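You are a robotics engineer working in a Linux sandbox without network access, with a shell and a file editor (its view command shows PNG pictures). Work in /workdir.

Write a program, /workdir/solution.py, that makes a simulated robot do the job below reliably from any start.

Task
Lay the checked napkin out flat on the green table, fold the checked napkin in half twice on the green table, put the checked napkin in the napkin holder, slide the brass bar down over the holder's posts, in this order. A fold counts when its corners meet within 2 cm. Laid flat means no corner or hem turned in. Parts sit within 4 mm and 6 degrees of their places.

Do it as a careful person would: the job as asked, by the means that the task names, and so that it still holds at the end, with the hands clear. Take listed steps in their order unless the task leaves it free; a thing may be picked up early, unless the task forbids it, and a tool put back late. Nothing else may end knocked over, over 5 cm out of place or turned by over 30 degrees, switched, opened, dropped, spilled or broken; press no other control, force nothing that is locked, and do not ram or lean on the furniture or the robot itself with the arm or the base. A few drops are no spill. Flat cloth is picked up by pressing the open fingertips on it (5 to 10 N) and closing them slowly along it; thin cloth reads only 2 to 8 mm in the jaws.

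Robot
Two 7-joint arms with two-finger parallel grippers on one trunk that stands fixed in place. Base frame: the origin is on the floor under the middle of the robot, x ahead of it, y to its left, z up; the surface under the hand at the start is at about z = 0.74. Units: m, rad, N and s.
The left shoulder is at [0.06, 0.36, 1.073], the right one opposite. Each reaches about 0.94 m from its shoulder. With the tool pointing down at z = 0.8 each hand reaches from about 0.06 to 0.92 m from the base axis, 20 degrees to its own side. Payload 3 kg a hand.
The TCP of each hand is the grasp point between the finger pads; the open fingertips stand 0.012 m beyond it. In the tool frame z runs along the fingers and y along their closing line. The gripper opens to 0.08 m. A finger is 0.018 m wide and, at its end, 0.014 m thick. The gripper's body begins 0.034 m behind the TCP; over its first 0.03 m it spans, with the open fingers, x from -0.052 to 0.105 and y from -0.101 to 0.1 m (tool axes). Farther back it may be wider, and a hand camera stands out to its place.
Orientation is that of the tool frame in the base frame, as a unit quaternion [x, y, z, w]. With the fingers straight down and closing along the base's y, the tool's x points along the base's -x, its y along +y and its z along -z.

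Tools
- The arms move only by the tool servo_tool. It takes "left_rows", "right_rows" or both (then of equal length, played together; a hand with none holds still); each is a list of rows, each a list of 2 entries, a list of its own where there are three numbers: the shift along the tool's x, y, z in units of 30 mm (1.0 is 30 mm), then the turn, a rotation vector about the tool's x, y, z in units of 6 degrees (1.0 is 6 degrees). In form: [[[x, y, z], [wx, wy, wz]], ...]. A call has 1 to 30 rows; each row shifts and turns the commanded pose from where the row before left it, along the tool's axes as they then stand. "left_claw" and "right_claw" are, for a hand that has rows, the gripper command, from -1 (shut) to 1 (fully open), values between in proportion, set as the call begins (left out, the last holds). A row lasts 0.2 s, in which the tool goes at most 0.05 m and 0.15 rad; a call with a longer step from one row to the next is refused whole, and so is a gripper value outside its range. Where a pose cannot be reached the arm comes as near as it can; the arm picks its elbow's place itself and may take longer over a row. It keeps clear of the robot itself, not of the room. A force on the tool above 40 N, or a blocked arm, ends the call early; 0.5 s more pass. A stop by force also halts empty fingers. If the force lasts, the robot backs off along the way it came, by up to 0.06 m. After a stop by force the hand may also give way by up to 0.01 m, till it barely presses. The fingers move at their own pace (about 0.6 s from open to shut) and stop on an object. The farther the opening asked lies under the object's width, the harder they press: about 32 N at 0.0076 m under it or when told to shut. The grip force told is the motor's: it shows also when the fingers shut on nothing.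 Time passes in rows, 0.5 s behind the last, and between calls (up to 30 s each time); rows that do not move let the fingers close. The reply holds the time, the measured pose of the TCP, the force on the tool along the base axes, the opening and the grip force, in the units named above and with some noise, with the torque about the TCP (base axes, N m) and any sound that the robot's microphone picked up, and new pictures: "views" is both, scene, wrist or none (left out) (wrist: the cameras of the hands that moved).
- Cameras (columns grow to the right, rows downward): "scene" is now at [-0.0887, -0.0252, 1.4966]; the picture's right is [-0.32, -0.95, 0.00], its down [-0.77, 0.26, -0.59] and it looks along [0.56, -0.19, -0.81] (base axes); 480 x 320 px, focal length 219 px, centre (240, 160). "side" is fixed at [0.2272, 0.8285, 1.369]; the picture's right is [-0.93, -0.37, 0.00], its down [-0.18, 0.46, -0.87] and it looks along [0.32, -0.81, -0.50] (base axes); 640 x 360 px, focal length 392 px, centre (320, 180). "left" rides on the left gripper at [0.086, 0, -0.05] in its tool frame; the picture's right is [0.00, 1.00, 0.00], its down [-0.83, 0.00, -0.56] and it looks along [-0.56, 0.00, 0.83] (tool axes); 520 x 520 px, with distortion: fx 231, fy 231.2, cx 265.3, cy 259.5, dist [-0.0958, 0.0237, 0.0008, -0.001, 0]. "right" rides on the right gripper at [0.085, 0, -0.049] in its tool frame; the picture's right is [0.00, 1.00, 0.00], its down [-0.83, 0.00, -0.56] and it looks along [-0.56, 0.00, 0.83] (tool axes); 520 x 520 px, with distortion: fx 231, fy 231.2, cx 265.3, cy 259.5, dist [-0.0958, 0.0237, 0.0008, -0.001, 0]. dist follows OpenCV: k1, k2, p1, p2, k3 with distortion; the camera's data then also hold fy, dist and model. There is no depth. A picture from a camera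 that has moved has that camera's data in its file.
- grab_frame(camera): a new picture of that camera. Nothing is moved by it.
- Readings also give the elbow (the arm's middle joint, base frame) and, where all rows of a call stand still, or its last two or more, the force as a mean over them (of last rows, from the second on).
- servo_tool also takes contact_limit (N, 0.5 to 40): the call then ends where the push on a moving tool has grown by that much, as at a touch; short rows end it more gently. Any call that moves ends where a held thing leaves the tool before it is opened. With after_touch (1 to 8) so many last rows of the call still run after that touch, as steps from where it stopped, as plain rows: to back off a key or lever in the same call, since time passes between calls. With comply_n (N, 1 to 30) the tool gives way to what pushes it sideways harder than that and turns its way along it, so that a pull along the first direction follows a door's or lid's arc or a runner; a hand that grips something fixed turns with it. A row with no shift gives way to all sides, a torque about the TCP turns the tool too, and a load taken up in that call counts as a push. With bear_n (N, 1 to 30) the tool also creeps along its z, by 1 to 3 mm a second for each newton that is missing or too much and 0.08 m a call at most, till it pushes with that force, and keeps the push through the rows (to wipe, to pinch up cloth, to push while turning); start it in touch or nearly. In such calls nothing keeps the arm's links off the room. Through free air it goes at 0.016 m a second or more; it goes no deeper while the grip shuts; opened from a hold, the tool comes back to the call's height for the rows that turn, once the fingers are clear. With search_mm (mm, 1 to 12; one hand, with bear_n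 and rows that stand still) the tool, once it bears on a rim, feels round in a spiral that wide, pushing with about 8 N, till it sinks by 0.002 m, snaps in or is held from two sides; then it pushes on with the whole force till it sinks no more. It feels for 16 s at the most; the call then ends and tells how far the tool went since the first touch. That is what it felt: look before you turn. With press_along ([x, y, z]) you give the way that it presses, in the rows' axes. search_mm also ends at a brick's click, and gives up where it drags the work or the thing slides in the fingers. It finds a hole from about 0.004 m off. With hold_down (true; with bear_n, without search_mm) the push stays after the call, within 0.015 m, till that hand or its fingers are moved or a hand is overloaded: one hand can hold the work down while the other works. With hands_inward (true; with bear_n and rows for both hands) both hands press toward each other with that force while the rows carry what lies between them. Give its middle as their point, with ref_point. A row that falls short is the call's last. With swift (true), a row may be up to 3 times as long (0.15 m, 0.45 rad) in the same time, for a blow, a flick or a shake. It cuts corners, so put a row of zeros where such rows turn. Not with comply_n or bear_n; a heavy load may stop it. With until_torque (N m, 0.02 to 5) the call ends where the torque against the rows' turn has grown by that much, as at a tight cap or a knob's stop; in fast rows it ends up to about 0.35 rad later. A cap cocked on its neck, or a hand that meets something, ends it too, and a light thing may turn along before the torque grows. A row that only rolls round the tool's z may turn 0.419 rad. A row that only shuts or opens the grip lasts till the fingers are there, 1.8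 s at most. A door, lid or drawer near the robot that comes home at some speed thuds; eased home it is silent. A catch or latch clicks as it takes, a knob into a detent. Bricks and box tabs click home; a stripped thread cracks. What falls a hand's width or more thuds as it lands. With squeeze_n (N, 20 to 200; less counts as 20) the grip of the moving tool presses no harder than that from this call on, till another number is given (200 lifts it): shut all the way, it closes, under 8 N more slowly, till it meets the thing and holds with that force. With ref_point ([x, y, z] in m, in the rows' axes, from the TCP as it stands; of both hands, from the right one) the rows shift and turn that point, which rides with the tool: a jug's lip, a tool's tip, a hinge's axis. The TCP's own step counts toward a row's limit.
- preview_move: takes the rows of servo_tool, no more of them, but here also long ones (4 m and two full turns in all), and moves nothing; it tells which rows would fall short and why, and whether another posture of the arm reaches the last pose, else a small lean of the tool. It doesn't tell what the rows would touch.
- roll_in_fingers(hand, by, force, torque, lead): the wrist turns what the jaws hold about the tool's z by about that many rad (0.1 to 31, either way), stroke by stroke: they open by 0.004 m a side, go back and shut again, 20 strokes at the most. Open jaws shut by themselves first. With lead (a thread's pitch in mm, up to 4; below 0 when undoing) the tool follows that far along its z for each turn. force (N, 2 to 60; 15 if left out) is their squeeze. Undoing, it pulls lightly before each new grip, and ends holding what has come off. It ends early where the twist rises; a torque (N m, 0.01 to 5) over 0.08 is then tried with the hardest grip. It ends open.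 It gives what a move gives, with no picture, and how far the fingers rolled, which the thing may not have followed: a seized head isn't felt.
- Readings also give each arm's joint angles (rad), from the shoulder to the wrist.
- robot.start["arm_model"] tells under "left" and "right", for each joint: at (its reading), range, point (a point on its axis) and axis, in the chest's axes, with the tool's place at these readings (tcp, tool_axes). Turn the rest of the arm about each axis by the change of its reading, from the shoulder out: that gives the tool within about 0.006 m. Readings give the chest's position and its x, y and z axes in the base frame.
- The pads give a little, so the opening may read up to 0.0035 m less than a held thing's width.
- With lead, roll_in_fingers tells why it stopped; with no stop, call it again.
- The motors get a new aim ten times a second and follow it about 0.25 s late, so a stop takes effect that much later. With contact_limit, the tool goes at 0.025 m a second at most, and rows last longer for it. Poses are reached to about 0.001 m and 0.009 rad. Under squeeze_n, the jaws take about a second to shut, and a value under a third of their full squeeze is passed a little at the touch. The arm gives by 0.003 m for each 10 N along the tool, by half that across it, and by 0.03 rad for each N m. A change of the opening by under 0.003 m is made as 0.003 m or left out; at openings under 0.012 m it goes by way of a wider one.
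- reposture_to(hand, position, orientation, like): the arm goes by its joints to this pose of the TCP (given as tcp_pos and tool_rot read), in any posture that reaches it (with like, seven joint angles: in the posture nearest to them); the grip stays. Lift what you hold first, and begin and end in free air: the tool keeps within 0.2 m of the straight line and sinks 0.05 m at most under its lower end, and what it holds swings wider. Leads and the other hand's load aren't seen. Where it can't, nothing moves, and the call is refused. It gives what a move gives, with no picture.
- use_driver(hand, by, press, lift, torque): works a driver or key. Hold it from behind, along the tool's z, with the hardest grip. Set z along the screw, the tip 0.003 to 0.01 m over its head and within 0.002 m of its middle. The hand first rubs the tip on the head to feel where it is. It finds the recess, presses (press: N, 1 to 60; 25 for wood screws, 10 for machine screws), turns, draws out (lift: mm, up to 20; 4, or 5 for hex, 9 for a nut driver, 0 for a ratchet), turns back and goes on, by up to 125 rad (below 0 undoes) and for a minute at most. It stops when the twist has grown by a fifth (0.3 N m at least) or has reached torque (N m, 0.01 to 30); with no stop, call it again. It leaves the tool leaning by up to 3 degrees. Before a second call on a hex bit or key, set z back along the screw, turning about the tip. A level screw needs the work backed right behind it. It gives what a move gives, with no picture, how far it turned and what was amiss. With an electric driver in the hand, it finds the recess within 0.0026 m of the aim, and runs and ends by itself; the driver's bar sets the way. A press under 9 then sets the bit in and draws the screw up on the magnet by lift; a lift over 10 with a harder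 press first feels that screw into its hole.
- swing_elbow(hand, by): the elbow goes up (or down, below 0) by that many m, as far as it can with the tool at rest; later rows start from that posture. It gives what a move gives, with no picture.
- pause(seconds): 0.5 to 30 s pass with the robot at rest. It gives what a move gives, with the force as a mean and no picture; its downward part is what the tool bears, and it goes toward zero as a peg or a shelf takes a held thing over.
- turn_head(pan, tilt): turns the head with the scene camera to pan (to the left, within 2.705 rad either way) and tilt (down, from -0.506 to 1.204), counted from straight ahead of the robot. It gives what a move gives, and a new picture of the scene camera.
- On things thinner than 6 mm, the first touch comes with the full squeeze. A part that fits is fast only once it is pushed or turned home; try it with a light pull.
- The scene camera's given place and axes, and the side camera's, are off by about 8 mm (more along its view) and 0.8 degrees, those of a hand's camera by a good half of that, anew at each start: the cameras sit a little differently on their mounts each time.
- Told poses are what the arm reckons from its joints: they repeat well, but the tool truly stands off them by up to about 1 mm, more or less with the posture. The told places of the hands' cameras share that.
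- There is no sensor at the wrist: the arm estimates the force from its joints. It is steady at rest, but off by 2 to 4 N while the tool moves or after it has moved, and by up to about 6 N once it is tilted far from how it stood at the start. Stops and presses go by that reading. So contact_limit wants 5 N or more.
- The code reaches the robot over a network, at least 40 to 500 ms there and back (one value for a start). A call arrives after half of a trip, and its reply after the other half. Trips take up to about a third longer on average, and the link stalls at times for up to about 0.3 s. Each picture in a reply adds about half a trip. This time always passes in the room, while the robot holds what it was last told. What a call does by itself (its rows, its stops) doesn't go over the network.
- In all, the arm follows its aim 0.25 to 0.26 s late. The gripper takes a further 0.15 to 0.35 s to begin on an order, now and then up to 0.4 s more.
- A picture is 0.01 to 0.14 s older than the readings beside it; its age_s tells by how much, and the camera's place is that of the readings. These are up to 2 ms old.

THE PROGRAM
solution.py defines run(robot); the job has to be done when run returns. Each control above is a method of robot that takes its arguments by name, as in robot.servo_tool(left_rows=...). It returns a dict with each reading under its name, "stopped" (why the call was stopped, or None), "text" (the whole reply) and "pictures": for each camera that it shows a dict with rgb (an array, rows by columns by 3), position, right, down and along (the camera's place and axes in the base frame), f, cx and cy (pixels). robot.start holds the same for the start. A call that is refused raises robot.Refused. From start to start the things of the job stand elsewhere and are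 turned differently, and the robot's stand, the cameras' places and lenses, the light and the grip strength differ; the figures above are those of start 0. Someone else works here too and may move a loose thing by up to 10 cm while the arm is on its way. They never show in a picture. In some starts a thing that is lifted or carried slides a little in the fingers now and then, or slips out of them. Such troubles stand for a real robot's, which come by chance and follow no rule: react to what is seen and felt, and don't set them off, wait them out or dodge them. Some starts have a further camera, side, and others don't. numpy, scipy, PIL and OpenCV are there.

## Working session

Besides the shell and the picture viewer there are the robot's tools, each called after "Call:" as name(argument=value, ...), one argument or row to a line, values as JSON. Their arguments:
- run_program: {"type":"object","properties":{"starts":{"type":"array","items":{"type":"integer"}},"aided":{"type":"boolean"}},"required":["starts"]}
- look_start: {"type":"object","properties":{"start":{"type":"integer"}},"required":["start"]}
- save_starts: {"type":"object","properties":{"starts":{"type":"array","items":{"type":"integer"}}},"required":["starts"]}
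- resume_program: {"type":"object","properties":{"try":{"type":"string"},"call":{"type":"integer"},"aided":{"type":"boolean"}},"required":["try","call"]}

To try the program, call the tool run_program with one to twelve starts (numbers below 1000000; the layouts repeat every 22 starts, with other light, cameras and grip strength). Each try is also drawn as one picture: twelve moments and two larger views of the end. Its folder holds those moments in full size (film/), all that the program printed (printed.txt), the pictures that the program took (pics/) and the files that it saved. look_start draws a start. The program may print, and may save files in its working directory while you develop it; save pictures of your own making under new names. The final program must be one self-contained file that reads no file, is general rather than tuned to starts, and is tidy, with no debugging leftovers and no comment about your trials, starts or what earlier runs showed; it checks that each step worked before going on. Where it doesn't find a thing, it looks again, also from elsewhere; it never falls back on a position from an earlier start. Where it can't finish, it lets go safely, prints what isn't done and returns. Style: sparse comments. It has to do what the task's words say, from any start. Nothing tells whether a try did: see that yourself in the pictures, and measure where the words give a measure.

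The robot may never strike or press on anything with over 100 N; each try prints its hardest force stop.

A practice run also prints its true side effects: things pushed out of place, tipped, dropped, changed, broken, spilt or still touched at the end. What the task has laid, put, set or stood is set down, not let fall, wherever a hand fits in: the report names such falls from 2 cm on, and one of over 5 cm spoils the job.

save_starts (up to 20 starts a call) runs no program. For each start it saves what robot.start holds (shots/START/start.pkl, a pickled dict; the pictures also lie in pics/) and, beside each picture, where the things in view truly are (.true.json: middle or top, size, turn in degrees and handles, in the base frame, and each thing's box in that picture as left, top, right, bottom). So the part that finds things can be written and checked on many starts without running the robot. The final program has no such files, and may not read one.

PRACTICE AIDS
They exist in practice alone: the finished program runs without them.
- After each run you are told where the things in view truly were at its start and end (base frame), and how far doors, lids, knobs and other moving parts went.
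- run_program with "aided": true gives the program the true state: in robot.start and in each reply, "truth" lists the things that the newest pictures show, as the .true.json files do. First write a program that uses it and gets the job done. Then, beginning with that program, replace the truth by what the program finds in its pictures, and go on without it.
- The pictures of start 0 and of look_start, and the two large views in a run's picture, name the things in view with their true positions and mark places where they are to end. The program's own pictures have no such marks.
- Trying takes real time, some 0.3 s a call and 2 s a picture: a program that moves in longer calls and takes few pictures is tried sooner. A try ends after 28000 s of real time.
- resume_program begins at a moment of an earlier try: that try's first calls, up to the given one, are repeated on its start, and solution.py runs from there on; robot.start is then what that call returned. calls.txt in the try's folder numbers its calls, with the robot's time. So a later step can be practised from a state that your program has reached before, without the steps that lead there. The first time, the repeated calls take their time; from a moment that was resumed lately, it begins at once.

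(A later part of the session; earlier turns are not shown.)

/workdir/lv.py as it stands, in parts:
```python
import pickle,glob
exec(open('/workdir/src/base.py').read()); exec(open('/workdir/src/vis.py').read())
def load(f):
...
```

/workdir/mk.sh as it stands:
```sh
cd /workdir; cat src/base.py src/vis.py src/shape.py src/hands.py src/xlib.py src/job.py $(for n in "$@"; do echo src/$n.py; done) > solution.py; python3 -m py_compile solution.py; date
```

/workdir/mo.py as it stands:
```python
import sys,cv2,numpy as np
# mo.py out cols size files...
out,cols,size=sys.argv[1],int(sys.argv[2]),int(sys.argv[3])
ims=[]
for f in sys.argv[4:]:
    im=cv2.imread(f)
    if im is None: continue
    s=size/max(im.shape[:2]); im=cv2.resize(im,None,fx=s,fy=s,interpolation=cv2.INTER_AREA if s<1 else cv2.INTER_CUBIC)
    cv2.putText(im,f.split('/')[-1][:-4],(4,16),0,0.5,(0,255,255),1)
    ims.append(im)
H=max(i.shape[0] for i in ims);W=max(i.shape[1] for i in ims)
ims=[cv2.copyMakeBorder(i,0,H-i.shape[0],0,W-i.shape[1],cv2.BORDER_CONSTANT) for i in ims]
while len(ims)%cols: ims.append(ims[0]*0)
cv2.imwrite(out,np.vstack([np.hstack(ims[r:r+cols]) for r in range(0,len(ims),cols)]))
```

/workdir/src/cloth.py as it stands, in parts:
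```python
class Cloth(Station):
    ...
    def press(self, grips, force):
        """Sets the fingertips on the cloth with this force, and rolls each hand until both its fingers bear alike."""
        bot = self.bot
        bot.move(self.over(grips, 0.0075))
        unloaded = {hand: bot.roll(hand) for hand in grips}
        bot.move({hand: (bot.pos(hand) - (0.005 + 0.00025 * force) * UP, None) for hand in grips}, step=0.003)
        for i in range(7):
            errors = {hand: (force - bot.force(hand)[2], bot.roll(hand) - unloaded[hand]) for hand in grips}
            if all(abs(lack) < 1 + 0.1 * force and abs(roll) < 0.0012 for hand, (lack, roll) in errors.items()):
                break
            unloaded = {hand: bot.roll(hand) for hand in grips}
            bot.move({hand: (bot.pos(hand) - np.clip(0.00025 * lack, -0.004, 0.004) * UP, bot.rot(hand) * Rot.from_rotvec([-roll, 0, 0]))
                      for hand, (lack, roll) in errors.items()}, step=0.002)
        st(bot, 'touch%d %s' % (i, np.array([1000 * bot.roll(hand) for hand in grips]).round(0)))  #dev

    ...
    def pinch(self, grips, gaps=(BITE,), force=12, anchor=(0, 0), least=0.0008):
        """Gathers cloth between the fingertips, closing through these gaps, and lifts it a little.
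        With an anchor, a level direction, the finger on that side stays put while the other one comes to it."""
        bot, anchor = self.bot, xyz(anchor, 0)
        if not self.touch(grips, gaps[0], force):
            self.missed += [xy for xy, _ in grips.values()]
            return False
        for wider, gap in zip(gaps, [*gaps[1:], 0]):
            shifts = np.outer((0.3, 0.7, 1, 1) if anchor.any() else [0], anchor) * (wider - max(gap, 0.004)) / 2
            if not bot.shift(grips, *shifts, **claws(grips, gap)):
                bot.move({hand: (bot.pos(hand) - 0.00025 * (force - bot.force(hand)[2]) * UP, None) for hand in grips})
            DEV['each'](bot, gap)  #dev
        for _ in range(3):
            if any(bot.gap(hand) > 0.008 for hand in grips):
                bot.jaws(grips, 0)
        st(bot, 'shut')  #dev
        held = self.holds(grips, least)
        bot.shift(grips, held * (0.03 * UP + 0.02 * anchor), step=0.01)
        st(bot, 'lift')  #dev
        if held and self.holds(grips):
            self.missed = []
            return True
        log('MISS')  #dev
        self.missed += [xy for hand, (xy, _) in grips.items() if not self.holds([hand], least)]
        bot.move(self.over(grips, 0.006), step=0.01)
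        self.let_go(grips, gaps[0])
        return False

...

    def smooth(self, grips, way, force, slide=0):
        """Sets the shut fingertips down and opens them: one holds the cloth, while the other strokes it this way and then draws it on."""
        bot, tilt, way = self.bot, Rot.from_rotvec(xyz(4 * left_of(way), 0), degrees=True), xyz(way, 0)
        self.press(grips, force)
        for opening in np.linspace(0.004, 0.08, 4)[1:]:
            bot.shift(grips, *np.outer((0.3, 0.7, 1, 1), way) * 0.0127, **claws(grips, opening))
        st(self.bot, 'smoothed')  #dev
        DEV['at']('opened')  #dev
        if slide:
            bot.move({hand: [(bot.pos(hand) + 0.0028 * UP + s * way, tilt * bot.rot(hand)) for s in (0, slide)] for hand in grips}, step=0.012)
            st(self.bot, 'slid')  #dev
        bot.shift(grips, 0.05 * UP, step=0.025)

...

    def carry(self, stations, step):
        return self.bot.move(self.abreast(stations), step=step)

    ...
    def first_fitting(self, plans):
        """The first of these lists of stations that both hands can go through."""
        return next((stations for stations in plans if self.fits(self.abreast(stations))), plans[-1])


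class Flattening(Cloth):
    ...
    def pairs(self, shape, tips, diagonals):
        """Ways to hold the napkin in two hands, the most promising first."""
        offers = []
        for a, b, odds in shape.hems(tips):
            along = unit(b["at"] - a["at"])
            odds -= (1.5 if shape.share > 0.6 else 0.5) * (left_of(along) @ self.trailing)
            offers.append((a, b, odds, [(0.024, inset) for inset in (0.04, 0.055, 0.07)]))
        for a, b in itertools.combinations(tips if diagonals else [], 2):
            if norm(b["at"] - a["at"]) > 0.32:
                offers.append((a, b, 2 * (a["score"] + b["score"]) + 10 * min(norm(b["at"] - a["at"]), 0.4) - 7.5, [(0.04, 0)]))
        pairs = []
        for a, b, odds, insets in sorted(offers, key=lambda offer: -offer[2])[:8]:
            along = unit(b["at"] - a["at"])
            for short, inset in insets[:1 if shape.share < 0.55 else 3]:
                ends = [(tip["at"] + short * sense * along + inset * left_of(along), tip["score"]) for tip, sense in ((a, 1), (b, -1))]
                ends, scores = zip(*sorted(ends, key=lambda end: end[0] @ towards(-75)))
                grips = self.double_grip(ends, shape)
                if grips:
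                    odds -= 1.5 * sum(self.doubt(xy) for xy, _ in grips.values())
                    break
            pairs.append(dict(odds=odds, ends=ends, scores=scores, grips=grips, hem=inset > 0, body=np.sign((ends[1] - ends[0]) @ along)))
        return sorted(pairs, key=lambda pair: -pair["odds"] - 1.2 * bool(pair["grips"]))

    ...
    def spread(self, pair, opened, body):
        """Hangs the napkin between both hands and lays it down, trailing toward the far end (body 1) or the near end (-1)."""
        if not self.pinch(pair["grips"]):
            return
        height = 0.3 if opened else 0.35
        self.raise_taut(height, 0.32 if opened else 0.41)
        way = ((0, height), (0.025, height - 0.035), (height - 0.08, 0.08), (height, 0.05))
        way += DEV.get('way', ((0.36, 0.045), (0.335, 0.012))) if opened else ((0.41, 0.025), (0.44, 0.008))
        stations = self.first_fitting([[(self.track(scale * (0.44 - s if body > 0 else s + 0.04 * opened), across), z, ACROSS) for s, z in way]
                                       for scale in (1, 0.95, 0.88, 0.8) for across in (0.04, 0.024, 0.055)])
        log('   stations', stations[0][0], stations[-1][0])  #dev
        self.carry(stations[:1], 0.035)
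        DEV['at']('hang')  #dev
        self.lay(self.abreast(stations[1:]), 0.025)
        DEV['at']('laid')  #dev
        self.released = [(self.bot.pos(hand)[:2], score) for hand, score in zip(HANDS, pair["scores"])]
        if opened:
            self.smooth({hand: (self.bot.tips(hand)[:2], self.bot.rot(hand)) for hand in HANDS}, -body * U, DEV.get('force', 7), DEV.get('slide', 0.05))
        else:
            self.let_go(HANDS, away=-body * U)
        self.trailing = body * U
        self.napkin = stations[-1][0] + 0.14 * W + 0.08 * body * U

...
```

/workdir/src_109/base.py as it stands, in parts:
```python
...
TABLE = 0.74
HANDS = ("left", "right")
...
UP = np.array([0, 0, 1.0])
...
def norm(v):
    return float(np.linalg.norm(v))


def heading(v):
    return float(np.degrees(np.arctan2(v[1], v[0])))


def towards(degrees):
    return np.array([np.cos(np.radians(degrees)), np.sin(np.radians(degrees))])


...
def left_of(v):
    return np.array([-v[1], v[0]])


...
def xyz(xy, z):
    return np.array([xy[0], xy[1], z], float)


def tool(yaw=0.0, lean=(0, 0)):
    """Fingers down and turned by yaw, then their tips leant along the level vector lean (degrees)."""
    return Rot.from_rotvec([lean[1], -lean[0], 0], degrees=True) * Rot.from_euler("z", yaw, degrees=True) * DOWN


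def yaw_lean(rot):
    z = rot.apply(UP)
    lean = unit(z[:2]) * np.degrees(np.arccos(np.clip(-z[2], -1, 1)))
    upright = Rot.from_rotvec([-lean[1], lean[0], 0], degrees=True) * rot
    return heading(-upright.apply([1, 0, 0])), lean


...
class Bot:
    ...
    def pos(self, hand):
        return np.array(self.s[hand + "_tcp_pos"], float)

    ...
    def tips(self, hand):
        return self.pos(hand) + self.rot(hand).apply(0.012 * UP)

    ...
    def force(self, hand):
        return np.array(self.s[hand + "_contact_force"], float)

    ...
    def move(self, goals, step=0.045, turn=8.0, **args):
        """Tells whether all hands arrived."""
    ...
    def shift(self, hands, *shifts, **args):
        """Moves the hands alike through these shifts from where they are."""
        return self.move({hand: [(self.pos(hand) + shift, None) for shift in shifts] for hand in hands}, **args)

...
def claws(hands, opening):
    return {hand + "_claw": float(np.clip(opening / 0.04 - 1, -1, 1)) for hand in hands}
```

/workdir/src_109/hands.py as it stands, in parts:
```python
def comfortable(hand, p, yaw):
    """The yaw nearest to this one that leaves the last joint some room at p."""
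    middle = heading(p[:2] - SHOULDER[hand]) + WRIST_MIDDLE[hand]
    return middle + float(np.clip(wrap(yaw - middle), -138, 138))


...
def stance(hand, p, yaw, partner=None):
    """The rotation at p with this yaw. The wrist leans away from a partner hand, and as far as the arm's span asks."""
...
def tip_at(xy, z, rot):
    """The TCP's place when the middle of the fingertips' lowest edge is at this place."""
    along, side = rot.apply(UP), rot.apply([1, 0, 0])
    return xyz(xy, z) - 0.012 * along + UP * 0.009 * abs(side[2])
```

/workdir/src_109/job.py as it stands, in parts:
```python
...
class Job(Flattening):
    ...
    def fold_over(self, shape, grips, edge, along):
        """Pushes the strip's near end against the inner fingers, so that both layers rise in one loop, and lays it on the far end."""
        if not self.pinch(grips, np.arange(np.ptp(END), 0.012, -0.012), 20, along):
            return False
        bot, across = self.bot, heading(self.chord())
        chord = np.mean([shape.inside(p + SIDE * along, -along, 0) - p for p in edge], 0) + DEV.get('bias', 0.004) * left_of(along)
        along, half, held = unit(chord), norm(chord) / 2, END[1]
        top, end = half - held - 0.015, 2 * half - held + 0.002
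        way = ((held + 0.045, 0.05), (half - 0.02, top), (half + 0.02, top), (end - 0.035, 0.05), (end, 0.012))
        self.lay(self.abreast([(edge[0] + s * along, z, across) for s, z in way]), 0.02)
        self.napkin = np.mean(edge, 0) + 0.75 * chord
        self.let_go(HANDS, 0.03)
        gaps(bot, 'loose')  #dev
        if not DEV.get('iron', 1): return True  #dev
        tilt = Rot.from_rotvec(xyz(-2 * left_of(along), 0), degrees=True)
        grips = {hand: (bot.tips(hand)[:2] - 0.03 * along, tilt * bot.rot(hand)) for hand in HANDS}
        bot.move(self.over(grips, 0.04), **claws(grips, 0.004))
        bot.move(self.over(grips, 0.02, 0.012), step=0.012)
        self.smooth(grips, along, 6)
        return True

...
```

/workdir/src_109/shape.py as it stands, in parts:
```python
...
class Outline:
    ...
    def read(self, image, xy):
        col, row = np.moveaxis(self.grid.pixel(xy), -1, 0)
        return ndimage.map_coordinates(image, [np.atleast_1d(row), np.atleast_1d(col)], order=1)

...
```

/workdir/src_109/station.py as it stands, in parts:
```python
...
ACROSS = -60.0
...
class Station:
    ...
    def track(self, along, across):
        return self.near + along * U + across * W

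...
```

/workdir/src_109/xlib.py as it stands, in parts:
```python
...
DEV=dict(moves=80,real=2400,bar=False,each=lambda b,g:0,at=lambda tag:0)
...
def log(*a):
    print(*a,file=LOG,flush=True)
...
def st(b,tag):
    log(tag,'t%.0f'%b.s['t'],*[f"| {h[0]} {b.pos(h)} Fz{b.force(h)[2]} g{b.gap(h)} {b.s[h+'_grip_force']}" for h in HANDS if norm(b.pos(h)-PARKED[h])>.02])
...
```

Call:
resume_program(
  try="024_start2",
  call=215,
  aided=true,
)

```text
start 2: the program ran to its end; ended at 581 s after 63 calls; force stops 0; side effects: none; picture: runs/111_start2/film.png
truly, at the start (base frame, m): checked napkin middle [0.547, -0.731, 0.76], its own corners [[0.65, -0.701, 0.741], [0.567, -0.777, 0.741], [0.573, -0.781, 0.778], [0.492, -0.62, 0.741]], 26% lying open; green table top [0.596, -0.3, 0.74], turned -90.0 degrees; napkin holder top [0.442, -0.02, 0.756], turned -90.0 degrees; brass bar middle [0.277, -0.02, 0.757], turned -90.0 degrees; napkin holder middle [0.442, -0.02, 0.784], turned -90.0 degrees; slim maple board middle [0.405, -0.02, 0.745], turned -90.0 degrees
truly, at the end (base frame, m): checked napkin middle [0.647, -0.353, 0.743], its own corners [[0.698, -0.13, 0.741], [0.432, -0.289, 0.741], [0.589, -0.581, 0.741], [0.867, -0.413, 0.745]], 93% lying open; green table top [0.596, -0.3, 0.74], turned -90.0 degrees; napkin holder top [0.442, -0.02, 0.756], turned -90.0 degrees; brass bar middle [0.277, -0.02, 0.757], turned -90.0 degrees; napkin holder middle [0.442, -0.02, 0.784], turned -90.0 degrees
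```

```bash
cd /workdir; cut -c1-200 runs/111*/log.txt; python3 mo.py v/a.png 4 380 runs/111*/d*_b*.png runs/111*/d*end.png runs/111*/s*laid.png runs/111*/s*opened.png
```

```text
=== VARIANT sp(j,1,-1)
     K call 2 real 3 [[0.625, -0.166, 0.741], [0.342, -0.332, 0.741], [0.496, -0.612, 0.741], [0.778, -0.461, 0.752]] 0.98 top 0.752
flat? [0.327 0.317 0.321 0.334] [0.458 0.46 ] 1.014 [4.779 4.59  2.155 2.699] [27.996 28.271 28.153 28.38 ]
2.0797662035601396 -1.0 True
1.6230055850331486 1.0 True
2.093001000710374 1.0 False
1.9182021456801408 -1.0 False
touch2 [ 2. -1.] t486 | l [ 0.387 -0.327  0.756] Fz10.4 g0.0598 0.2 | r [ 0.521 -0.577  0.756] Fz10.7 g0.0598 0.4
shut t491 | l [ 0.387 -0.327  0.756] Fz10.0 g0.0024 6.1 | r [ 0.522 -0.577  0.756] Fz10.4 g0.0028 8.8
lift t493 | l [ 0.387 -0.326  0.781] Fz2.8 g0.0024 5.9 | r [ 0.521 -0.577  0.781] Fz0.2 g0.0028 8.9
   !! 12 servo_tool 497.4 stopped in row 4 (right hand): the force on the tool changed by as much as was asked; the commanded pose now lies on the row's line, as far along as the tool got
   span 0.285
   stations [ 0.694 -0.166] [ 0.404 -0.333]
laid t507 | l [ 0.402 -0.329  0.766] Fz2.6 g0.0024 5.9 | r [ 0.549 -0.582  0.766] Fz-1.0 g0.0028 8.5
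touch2 [-2.  2.] t513 | l [ 0.403 -0.328  0.757] Fz8.1 g0.0024 5.9 | r [ 0.549 -0.582  0.756] Fz7.8 g0.0028 9.3
smoothed t518 | l [ 0.372 -0.347  0.757] Fz6.9 g0.0801 0.2 | r [ 0.517 -0.602  0.756] Fz6.0 g0.0798 0.1
slid t520 | l [ 0.326 -0.372  0.759] Fz5.6 g0.0798 0.1 | r [ 0.474 -0.626  0.759] Fz5.7 g0.0798 0.2
     K call 29 real 95 [[0.593, -0.22, 0.741], [0.332, -0.391, 0.741], [0.441, -0.665, 0.741], [0.729, -0.524, 0.751]] 0.89 top 0.765
flat? [0.292 0.316 0.321 0.336] [0.427 0.466] 0.936 [9.874 6.865 1.549 2.088] [28.386 28.216 28.181 26.486]
3.614573132629386 -1.0 True
1.3687015454355846 -1.0 False
0.005203488431806416 1.0 False
-0.12816848530030822 1.0 False
-0.8743834061275021 1.0 False
-2.3437683436330548 1.0 True
-2.711435552163885 1.0 True
-4.4828389464218725 1.0 True
touch3 [-1. -0.] t540 | l [ 0.566 -0.255  0.756] Fz11.7 g0.0598 0.1 | r [ 0.689 -0.525  0.756] Fz11.0 g0.0602 0.2
shut t546 | l [ 0.566 -0.255  0.756] Fz10.4 g0.0021 43.2 | r [ 0.689 -0.525  0.755] Fz10.7 g0.0028 7.5
lift t548 | l [ 0.565 -0.254  0.78 ] Fz1.1 g0.0021 42.8 | r [ 0.688 -0.525  0.78 ] Fz0.7 g0.0024 5.7
   !! 40 servo_tool 552.1 stopped in row 3 (right hand): the force on the tool changed by as much as was asked; the commanded pose now lies on the row's line, as far along as the tool got
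   span 0.288
   stations [ 0.348 -0.366] [ 0.638 -0.198]
laid t561 | l [ 0.635 -0.194  0.768] Fz3.8 g0.0021 42.8 | r [ 0.783 -0.45   0.766] Fz5.7 g0.0024 5.8
touch4 [2. 3.] t568 | l [ 0.635 -0.195  0.758] Fz7.9 g0.0021 43.4 | r [ 0.783 -0.449  0.757] Fz8.3 g0.0024 6.2
smoothed t572 | l [ 0.668 -0.175  0.756] Fz5.7 g0.0801 0.1 | r [ 0.816 -0.431  0.756] Fz4.3 g0.0798 0.1
   !! 56 servo_tool 573.6 right hand out of reach, approached as far as the arm can: row 1 (row 1: the arm is stretched; short by 0.002 m and 0.07 rad)
slid t574 | l [ 0.668 -0.175  0.759] Fz4.9 g0.0798 0.1 | r [ 0.816 -0.431  0.756] Fz3.9 g0.0801 0.1
     K call 59 real 206 [[0.698, -0.13, 0.741], [0.432, -0.289, 0.741], [0.589, -0.581, 0.741], [0.867, -0.413, 0.745]] 0.93 top 0.76
flat? [0.307 0.328 0.324 0.328] [0.451 0.459] 0.968 [3.146 5.902 3.056 1.69 ] [28.265 28.291 28.069 28.27 ]
```

View /workdir/v/a.png

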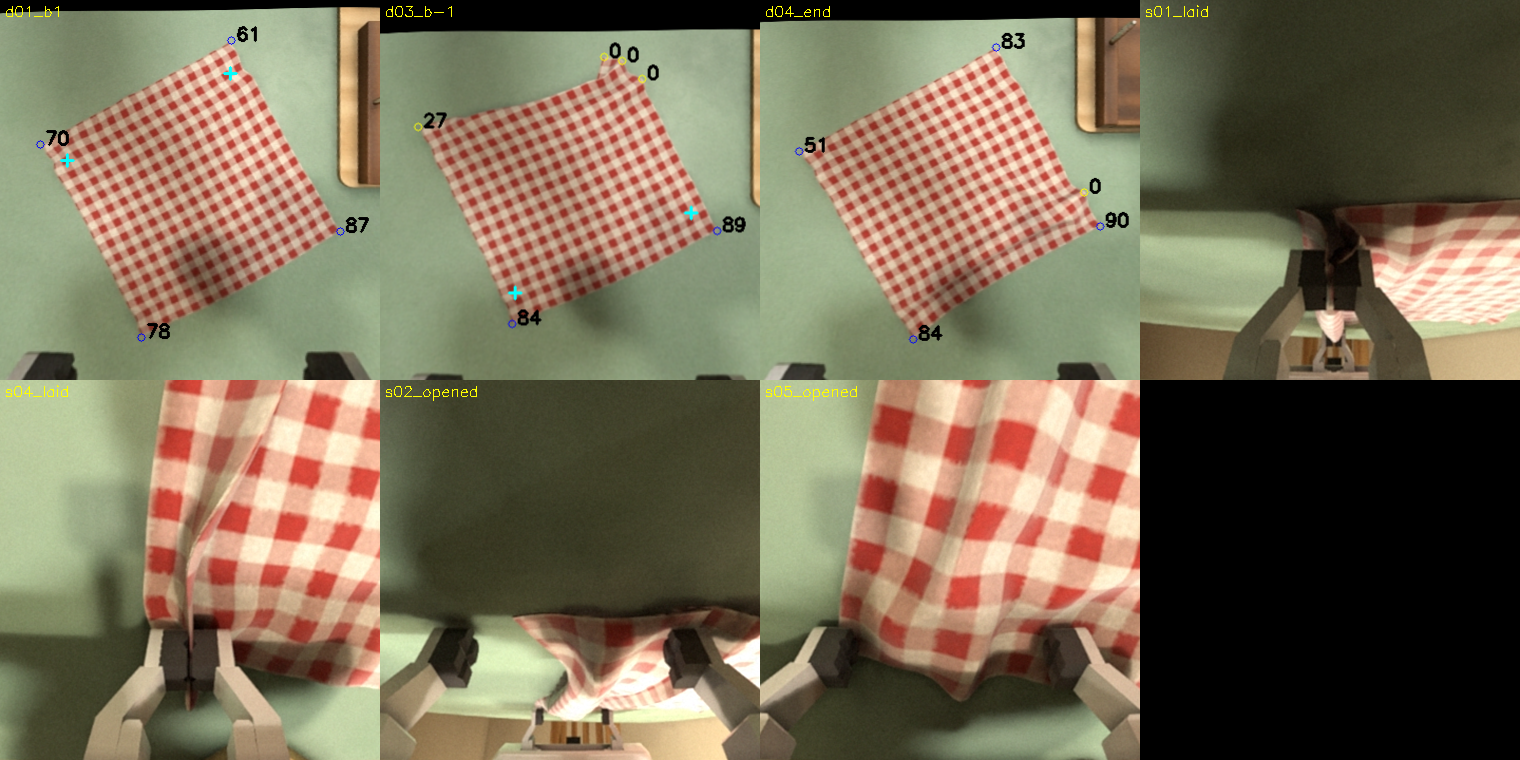

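```bash
cd /workdir; python3 - <<'E'
def sub(f,a,b):
    s=open(f).read(); assert a in s,(f,a); open(f,'w').write(s.replace(a,b,1))
f='src/cloth.py'
sub(f,"""        height = 0.3 if opened else 0.35""","""        height = 0.29 if opened else 0.35""")
sub(f,"""(height - 0.08, 0.08), (height, 0.05))""","""(height - 0.08, 0.085))""")
sub(f,"""DEV.get('way', ((0.36, 0.045), (0.335, 0.012))) if opened else ((0.41, 0.025), (0.44, 0.008))""","""DEV.get('way', ((0.35, 0.06), (0.31, 0.012))) if opened else ((0.35, 0.04), (0.41, 0.025), (0.44, 0.008))""")
sub(f,"s + 0.04 * opened","s + 0.02 * opened")
sub(f,"DEV.get('slide', 0.05)","DEV.get('slide', 0.04)")
sub(f,"for inset in (0.04, 0.055, 0.07)]","for inset in ((0.04,) if shape.share < 0.55 else (0.057, 0.07, 0.04))]")
sub(f,"insets[:1 if shape.share < 0.55 else 3]","insets")
E
python3 mk.py x2 guard; sh q.sh 'sp(j,1,-1)'
```

```text
(no output)
```

Call:
resume_program(
  try="024_start2",
  call=215,
  aided=true,
)

```text
start 2: the program ran to its end; ended at 588 s after 69 calls; force stops 0; side effects: none; picture: runs/112_start2/film.png
truly, at the start (base frame, m): checked napkin middle [0.547, -0.731, 0.76], its own corners [[0.65, -0.701, 0.741], [0.567, -0.777, 0.741], [0.573, -0.781, 0.778], [0.492, -0.62, 0.741]], 26% lying open; green table top [0.596, -0.3, 0.74], turned -90.0 degrees; napkin holder top [0.442, -0.02, 0.756], turned -90.0 degrees; brass bar middle [0.277, -0.02, 0.757], turned -90.0 degrees; napkin holder middle [0.442, -0.02, 0.784], turned -90.0 degrees; slim maple board middle [0.405, -0.02, 0.745], turned -90.0 degrees
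truly, at the end (base frame, m): checked napkin middle [0.713, -0.373, 0.743], its own corners [[0.704, -0.14, 0.741], [0.494, -0.392, 0.741], [0.764, -0.591, 0.741], [0.868, -0.425, 0.751]], 79% lying open; green table top [0.596, -0.3, 0.74], turned -90.0 degrees; napkin holder top [0.442, -0.02, 0.756], turned -90.0 degrees; brass bar middle [0.277, -0.02, 0.757], turned -90.0 degrees; napkin holder middle [0.442, -0.02, 0.784], turned -90.0 degrees
```

```bash
cd /workdir; grep -E "K call|flat|!!|slid|CRASH" runs/112*/log.txt | cut -c1-200; python3 mo.py v/a.png 4 380 runs/112*/d*_b*.png runs/112*/d*end.png runs/112*/s*laid.png runs/112*/s*opened.png
```

```text
     K call 2 real 2 [[0.625, -0.166, 0.741], [0.342, -0.332, 0.741], [0.496, -0.612, 0.741], [0.778, -0.461, 0.752]] 0.98 top 0.752
flat? [0.327 0.317 0.321 0.334] [0.458 0.46 ] 1.014 [4.779 4.59  2.155 2.699] [27.996 28.271 28.153 28.38 ]
   !! 14 servo_tool 498.8 stopped in row 4 (right hand): the force on the tool changed by as much as was asked; the commanded pose now lies on the row's line, as far along as the tool got
slid t525 | l [ 0.358 -0.356  0.76 ] Fz5.7 g0.0801 0.1 | r [ 0.506 -0.615  0.758] Fz0.7 g0.0801 0.2
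     K call 35 real 100 [[0.586, -0.214, 0.741], [0.299, -0.385, 0.741], [0.499, -0.641, 0.741], [0.728, -0.517, 0.751]] 0.89 top 0.768
flat? [0.328 0.321 0.261 0.336] [0.449 0.431] 0.924 [4.26  5.35  2.376 2.518] [28.224 22.373 28.323 28.398]
   !! 49 servo_tool 558.8 stopped in row 3 (right hand): the force on the tool changed by as much as was asked; the commanded pose now lies on the row's line, as far along as the tool got
   !! 62 servo_tool 579.9 right hand out of reach, approached as far as the arm can: row 4 (row 4: the arm is stretched; short by 0.004 m and 0.0 rad)
slid t580 | l [ 0.654 -0.184  0.759] Fz7.4 g0.0794 0.1 | r [ 0.806 -0.453  0.76 ] Fz4.8 g0.0798 0.1
     K call 65 real 228 [[0.704, -0.14, 0.741], [0.494, -0.392, 0.741], [0.764, -0.591, 0.741], [0.868, -0.425, 0.751]] 0.79 top 0.764
```

View /workdir/v/a.png

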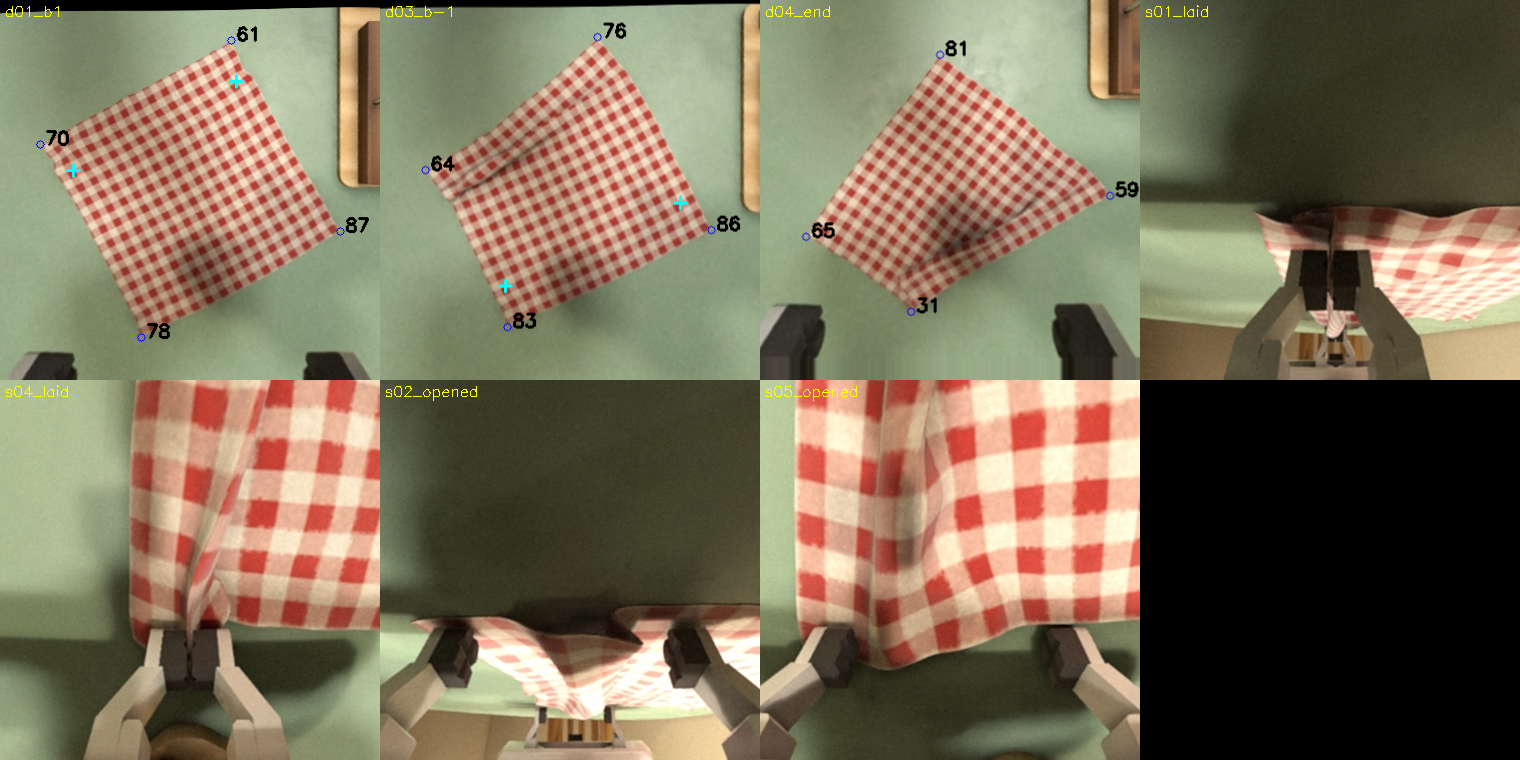

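```bash
cd /workdir; grep -E "touch|shut|lift|laid|smoothed|slid|span" runs/112*/log.txt | cut -c1-200
```

```text
touch4 [ 2. -1.] t487 | l [ 0.401 -0.319  0.756] Fz11.7 g0.0598 0.0 | r [ 0.536 -0.569  0.755] Fz11.8 g0.0598 0.0
shut t493 | l [ 0.4   -0.32   0.756] Fz12.7 g0.0024 5.0 | r [ 0.537 -0.569  0.756] Fz12.3 g0.0038 5.4
lift t494 | l [ 0.4   -0.318  0.78 ] Fz2.4 g0.0024 5.0 | r [ 0.535 -0.568  0.781] Fz1.5 g0.0021 42.9
   span 0.291
laid t509 | l [ 0.424 -0.32   0.769] Fz9.2 g0.0021 43.2 | r [ 0.573 -0.578  0.767] Fz1.4 g0.0021 43.4
touch4 [-2.  3.] t515 | l [ 0.426 -0.321  0.761] Fz7.8 g0.0021 42.7 | r [ 0.574 -0.577  0.758] Fz6.2 g0.0021 43.2
smoothed t522 | l [ 0.392 -0.336  0.756] Fz5.4 g0.0801 0.0 | r [ 0.541 -0.595  0.756] Fz0.8 g0.0801 0.1
slid t525 | l [ 0.358 -0.356  0.76 ] Fz5.7 g0.0801 0.1 | r [ 0.506 -0.615  0.758] Fz0.7 g0.0801 0.2
touch3 [ 0. -0.] t547 | l [ 0.544 -0.257  0.756] Fz12.0 g0.0598 0.0 | r [ 0.673 -0.525  0.756] Fz10.9 g0.0598 0.0
shut t553 | l [ 0.544 -0.257  0.756] Fz9.4 g0.0018 42.9 | r [ 0.674 -0.525  0.755] Fz10.8 g0.0091 37.1
lift t554 | l [ 0.543 -0.256  0.781] Fz1.5 g0.0018 42.7 | r [ 0.672 -0.524  0.781] Fz0.6 g0.0088 36.7
   span 0.299
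laid t569 | l [ 0.595 -0.216  0.767] Fz3.1 g0.0018 43.3 | r [ 0.749 -0.484  0.766] Fz1.7 g0.0024 8.8
touch1 [-3. -1.] t573 | l [ 0.595 -0.217  0.756] Fz6.0 g0.0018 43.3 | r [ 0.749 -0.484  0.757] Fz6.5 g0.0024 9.2
smoothed t578 | l [ 0.628 -0.199  0.756] Fz5.4 g0.0794 0.0 | r [ 0.782 -0.466  0.757] Fz5.6 g0.0798 0.1
slid t580 | l [ 0.654 -0.184  0.759] Fz7.4 g0.0794 0.1 | r [ 0.806 -0.453  0.76 ] Fz4.8 g0.0798 0.1
```

```bash
cd /workdir; ls runs/112*/film runs/112*/pics; python3 mo.py v/a.png 3 520 runs/112*/s03*.png $(ls runs/112*/film/*.png | sed -n '8,11p') $(ls runs/112*/pics/*right.png | tail -1)
```

```text
runs/112_start2/film:
00_471s.png
01_471s.png
02_497s.png
03_497s.png
04_525s.png
05_525s.png
06_553s.png
07_553s.png
08_587s.png
09_587s.png
10_588s.png
11_588s.png

runs/112_start2/pics:
257_right.json
257_right.png
259_right.json
259_right.png
277_left.json
277_left.png
279_left.json
279_left.png
289_left.json
289_left.png
294_right.json
294_right.png
296_right.json
296_right.png
316_left.json
316_left.png
318_left.json
318_left.png
325_left.json
325_left.png
330_right.json
330_right.png
```

View /workdir/v/a.png

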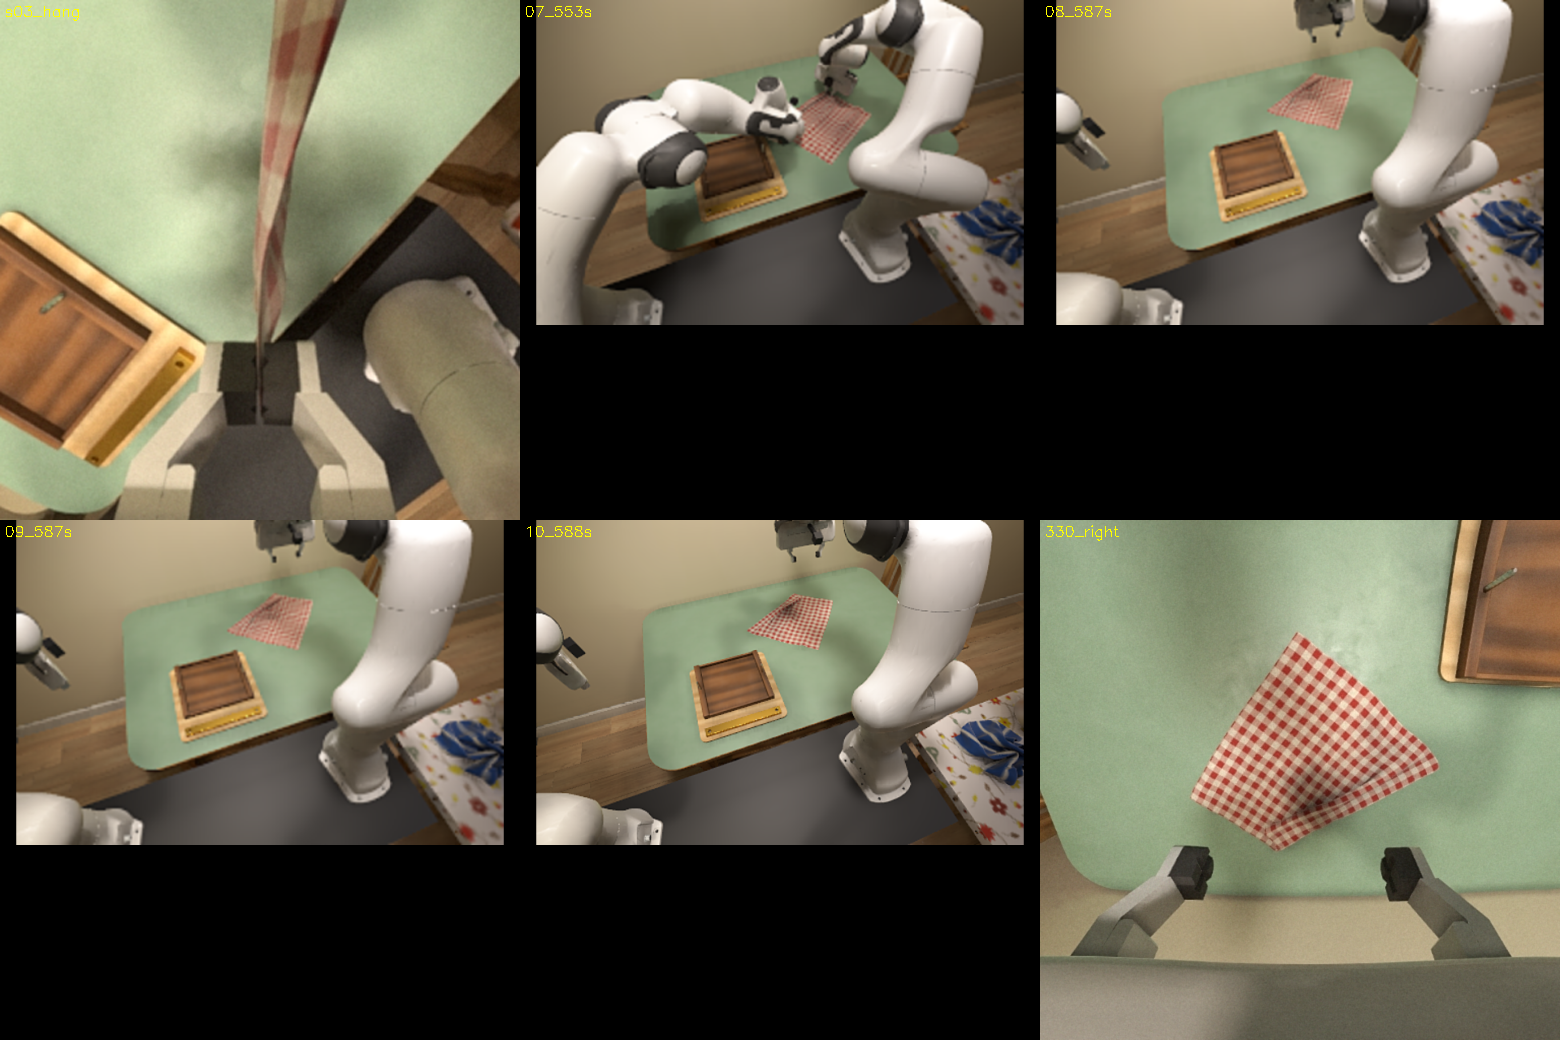

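```bash
cd /workdir; python3 - <<'E'
def sub(f,a,b):
    s=open(f).read(); assert a in s,(f,a); open(f,'w').write(s.replace(a,b,1))
f='src/cloth.py'
s=open(f).read()
a=s.index('    def smooth('); b=s.index('    def carry(')
s=s[:a]+'''    def sink(self, hand, force):
        """The shift that makes the hand press with this force."""
        return -np.clip(0.00025 * (force - self.bot.force(hand)[2]), -0.004, 0.004) * UP

    def smooth(self, grips, way, force, slide=0):
        """Sets the shut fingertips down and opens them: one holds the cloth, while the other strokes it this way and then draws it on."""
        bot, tilt, way = self.bot, tipped(-4 * way), xyz(way, 0)
        self.press(grips, force)
        for opening in np.linspace(0.004, 0.08, 5)[1:]:
            bot.move({hand: [(bot.pos(hand) + self.sink(hand, force) + 0.0095 * part * way, None) for part in (0.3, 0.7, 1, 1)]
                      for hand in grips}, **claws(grips, opening))
            st(self.bot, 'smoothed')  #dev
        DEV['at']('opened')  #dev
        if slide:
            bot.move({hand: [(bot.pos(hand) + self.sink(hand, force) + 0.0028 * UP + s * way, tilt * bot.rot(hand)) for s in (0, slide)]
                      for hand in grips}, step=0.012)
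            st(self.bot, 'slid')  #dev
        bot.shift(grips, 0.05 * UP, step=0.025)

    def chord(self):
        return (self.bot.tips("right") - self.bot.tips("left"))[:2]

    def abreast(self, stations):
        """Ways for both hands through stations: the left fingertips' place and height, the heading to the right ones, and a lean."""
        ways = {hand: [] for hand in HANDS}
        for left, z, across, *lean in stations:
            ends = left, left + norm(self.chord()) * towards(across)
            for hand, xy, other in zip(HANDS, ends, ends[::-1]):
                yaw = yaw_lean(self.bot.rot(hand))[0] + across - heading(self.chord())
                rot = tipped(*lean) * stance(hand, xyz(xy, TABLE + z + 0.012), comfortable(hand, xy, yaw), other)
                ways[hand].append((tip_at(xy, TABLE + z, rot), rot))
        return ways

'''+s[b:]
a=s.index('        way = ((0, height)'); b=s.index("        log('   stations'")
s=s[:a]+'''        way = ((0, height, 0), (0.025, height - 0.035, 0), (height - 0.08, 0.085, 5))
        way += DEV.get('way', ((0.3, 0.04, 20), (0.305, 0.016, 15), (0.305, 0.011, 0))) if opened else ((0.35, 0.04, 0), (0.41, 0.025, 0), (0.44, 0.008, 0))
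        plans = [[(self.track(scale * (0.44 - s if body > 0 else s + 0.02 * opened), across), z, ACROSS, -body * lean * U) for s, z, lean in way]
                 for scale in (1, 0.95, 0.88, 0.8) for across in (0.04, 0.024, 0.055)]
        stations = self.first_fitting(plans)
'''+s[b:]
s=s.replace('''            bot.move({hand: (bot.pos(hand) - np.clip(0.00025 * lack, -0.004, 0.004) * UP, bot.rot(hand)''','''            bot.move({hand: (bot.pos(hand) + self.sink(hand, force), bot.rot(hand)''')
s=s.replace('''bot.pos(hand) - 0.00025 * (force - bot.force(hand)[2]) * UP, None)''','''bot.pos(hand) + self.sink(hand, force), None)''')
open(f,'w').write(s)
sub('src/base.py','''def tool(yaw=0.0, lean=(0, 0)):
    """Fingers down and turned by yaw, then their tips leant along the level vector lean (degrees)."""
    return Rot.from_rotvec([lean[1], -lean[0], 0], degrees=True) * Rot''','''def tipped(lean=(0, 0)):
    """The turn that leans hanging fingers' tips along this level vector, by its length in degrees."""
    return Rot.from_rotvec([lean[1], -lean[0], 0], degrees=True)


def tool(yaw=0.0, lean=(0, 0)):
    """Fingers down, turned by yaw and then leant."""
    return tipped(lean) * Rot''')
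sub('src/base.py','Rot.from_rotvec([-lean[1], lean[0], 0], degrees=True) * rot','tipped(-lean) * rot')
sub('src/job.py','Rot.from_rotvec(xyz(-2 * left_of(along), 0), degrees=True)','tipped(2 * along)')
E
python3 - <<'E'
import numpy as np
from scipy.spatial.transform import Rotation as Rot
w=np.array([1.,0]); print(Rot.from_rotvec([-4*w[1],4*w[0],0],degrees=True).apply([0,0,-1]), Rot.from_rotvec([(-4*w)[1],-(-4*w)[0],0],degrees=True).apply([0,0,-1]))
E
python3 mk.py x2 guard; sh q.sh 'sp(j,1,-1)'
```

```text
[-0.06975647  0.         -0.99756405] [-0.06975647  0.         -0.99756405]
```

Call:
resume_program(
  try="024_start2",
  call=215,
  aided=true,
)

```text
start 2: the program ran to its end; ended at 589 s after 64 calls; force stops 0; side effects: none; picture: runs/113_start2/film.png
truly, at the start (base frame, m): checked napkin middle [0.547, -0.731, 0.76], its own corners [[0.65, -0.701, 0.741], [0.567, -0.777, 0.741], [0.573, -0.781, 0.778], [0.492, -0.62, 0.741]], 26% lying open; green table top [0.596, -0.3, 0.74], turned -90.0 degrees; napkin holder top [0.442, -0.02, 0.756], turned -90.0 degrees; brass bar middle [0.277, -0.02, 0.757], turned -90.0 degrees; napkin holder middle [0.442, -0.02, 0.784], turned -90.0 degrees; slim maple board middle [0.405, -0.02, 0.745], turned -90.0 degrees
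truly, at the end (base frame, m): checked napkin middle [0.625, -0.409, 0.742], its own corners [[0.625, -0.201, 0.747], [0.401, -0.374, 0.741], [0.6, -0.641, 0.741], [0.857, -0.434, 0.743]], 93% lying open; green table top [0.596, -0.3, 0.74], turned -90.0 degrees; napkin holder top [0.442, -0.02, 0.756], turned -90.0 degrees; brass bar middle [0.277, -0.02, 0.757], turned -90.0 degrees; napkin holder middle [0.442, -0.02, 0.784], turned -90.0 degrees
```

```bash
cd /workdir; grep -E "K call|flat|!!|slid|CRASH|smoothed|PREV|station|lift" runs/113*/log.txt | cut -c1-200; python3 mo.py v/a.png 4 380 runs/113*/d*_b*.png runs/113*/d*end.png runs/113*/s*laid.png runs/113*/s*opened.png
```

```text
     K call 2 real 5 [[0.625, -0.166, 0.741], [0.342, -0.332, 0.741], [0.496, -0.612, 0.741], [0.778, -0.461, 0.752]] 0.98 top 0.752
flat? [0.327 0.317 0.321 0.334] [0.458 0.46 ] 1.014 [4.779 4.59  2.155 2.699] [27.996 28.271 28.153 28.38 ]
lift t494 | l [ 0.4   -0.318  0.78 ] Fz2.6 g0.0024 4.5 | r [ 0.536 -0.568  0.781] Fz1.8 g0.0024 8.8
   !! 14 servo_tool 499.9 stopped in row 5 (right hand): the force on the tool changed by as much as was asked; the commanded pose now lies on the row's line, as far along as the tool got
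   stations [ 0.694 -0.166] [ 0.43  -0.318]
smoothed t517 | l [ 0.422 -0.318  0.756] Fz5.6 g0.0227 0.2 | r [ 0.574 -0.586  0.756] Fz6.8 g0.0231 0.1
smoothed t519 | l [ 0.414 -0.322  0.756] Fz5.8 g0.0416 0.1 | r [ 0.566 -0.59   0.756] Fz6.3 g0.042 0.1
smoothed t521 | l [ 0.406 -0.327  0.756] Fz5.5 g0.0605 0.2 | r [ 0.558 -0.594  0.756] Fz6.0 g0.0609 0.0
smoothed t522 | l [ 0.397 -0.332  0.756] Fz6.3 g0.0798 0.6 | r [ 0.549 -0.599  0.756] Fz6.1 g0.0794 0.1
slid t524 | l [ 0.363 -0.351  0.759] Fz7.2 g0.0791 0.0 | r [ 0.515 -0.619  0.759] Fz6.5 g0.0794 0.0
     K call 32 real 93 [[0.621, -0.222, 0.741], [0.44, -0.336, 0.741], [0.486, -0.658, 0.741], [0.759, -0.525, 0.751]] 0.85 top 0.757
lift t552 | l [ 0.578 -0.265  0.78 ] Fz2.2 g0.0024 5.2 | r [ 0.703 -0.533  0.78 ] Fz1.0 g0.0021 42.8
   !! 43 servo_tool 556.4 stopped in row 4 (right hand): the force on the tool changed by as much as was asked; the commanded pose now lies on the row's line, as far along as the tool got
   stations [ 0.33  -0.376] [ 0.594 -0.223]
smoothed t573 | l [ 0.599 -0.216  0.757] Fz6.1 g0.0231 0.0 | r [ 0.754 -0.483  0.756] Fz5.8 g0.0231 0.0
smoothed t574 | l [ 0.608 -0.211  0.757] Fz6.2 g0.042 0.1 | r [ 0.762 -0.478  0.756] Fz6.3 g0.042 0.0
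smoothed t576 | l [ 0.616 -0.205  0.756] Fz7.0 g0.0612 1.2 | r [ 0.77  -0.474  0.756] Fz5.5 g0.0609 0.1
smoothed t577 | l [ 0.624 -0.201  0.756] Fz7.0 g0.0801 0.0 | r [ 0.779 -0.469  0.756] Fz4.5 g0.0798 0.2
   !! 57 servo_tool 580.0 right hand out of reach, approached as far as the arm can: row 5 (row 5: the arm is stretched; short by 0.01 m and 0.0 rad)
slid t580 | l [ 0.658 -0.18   0.758] Fz7.4 g0.0794 0.0 | r [ 0.806 -0.454  0.758] Fz2.9 g0.0801 0.1
     K call 60 real 203 [[0.625, -0.201, 0.747], [0.401, -0.374, 0.741], [0.6, -0.641, 0.741], [0.857, -0.434, 0.743]] 0.93 top 0.756
flat? [0.298 0.327 0.328 0.335] [0.457 0.453] 0.972 [4.327 3.165 3.753 4.688] [28.16  28.254 28.185 26.304]
```

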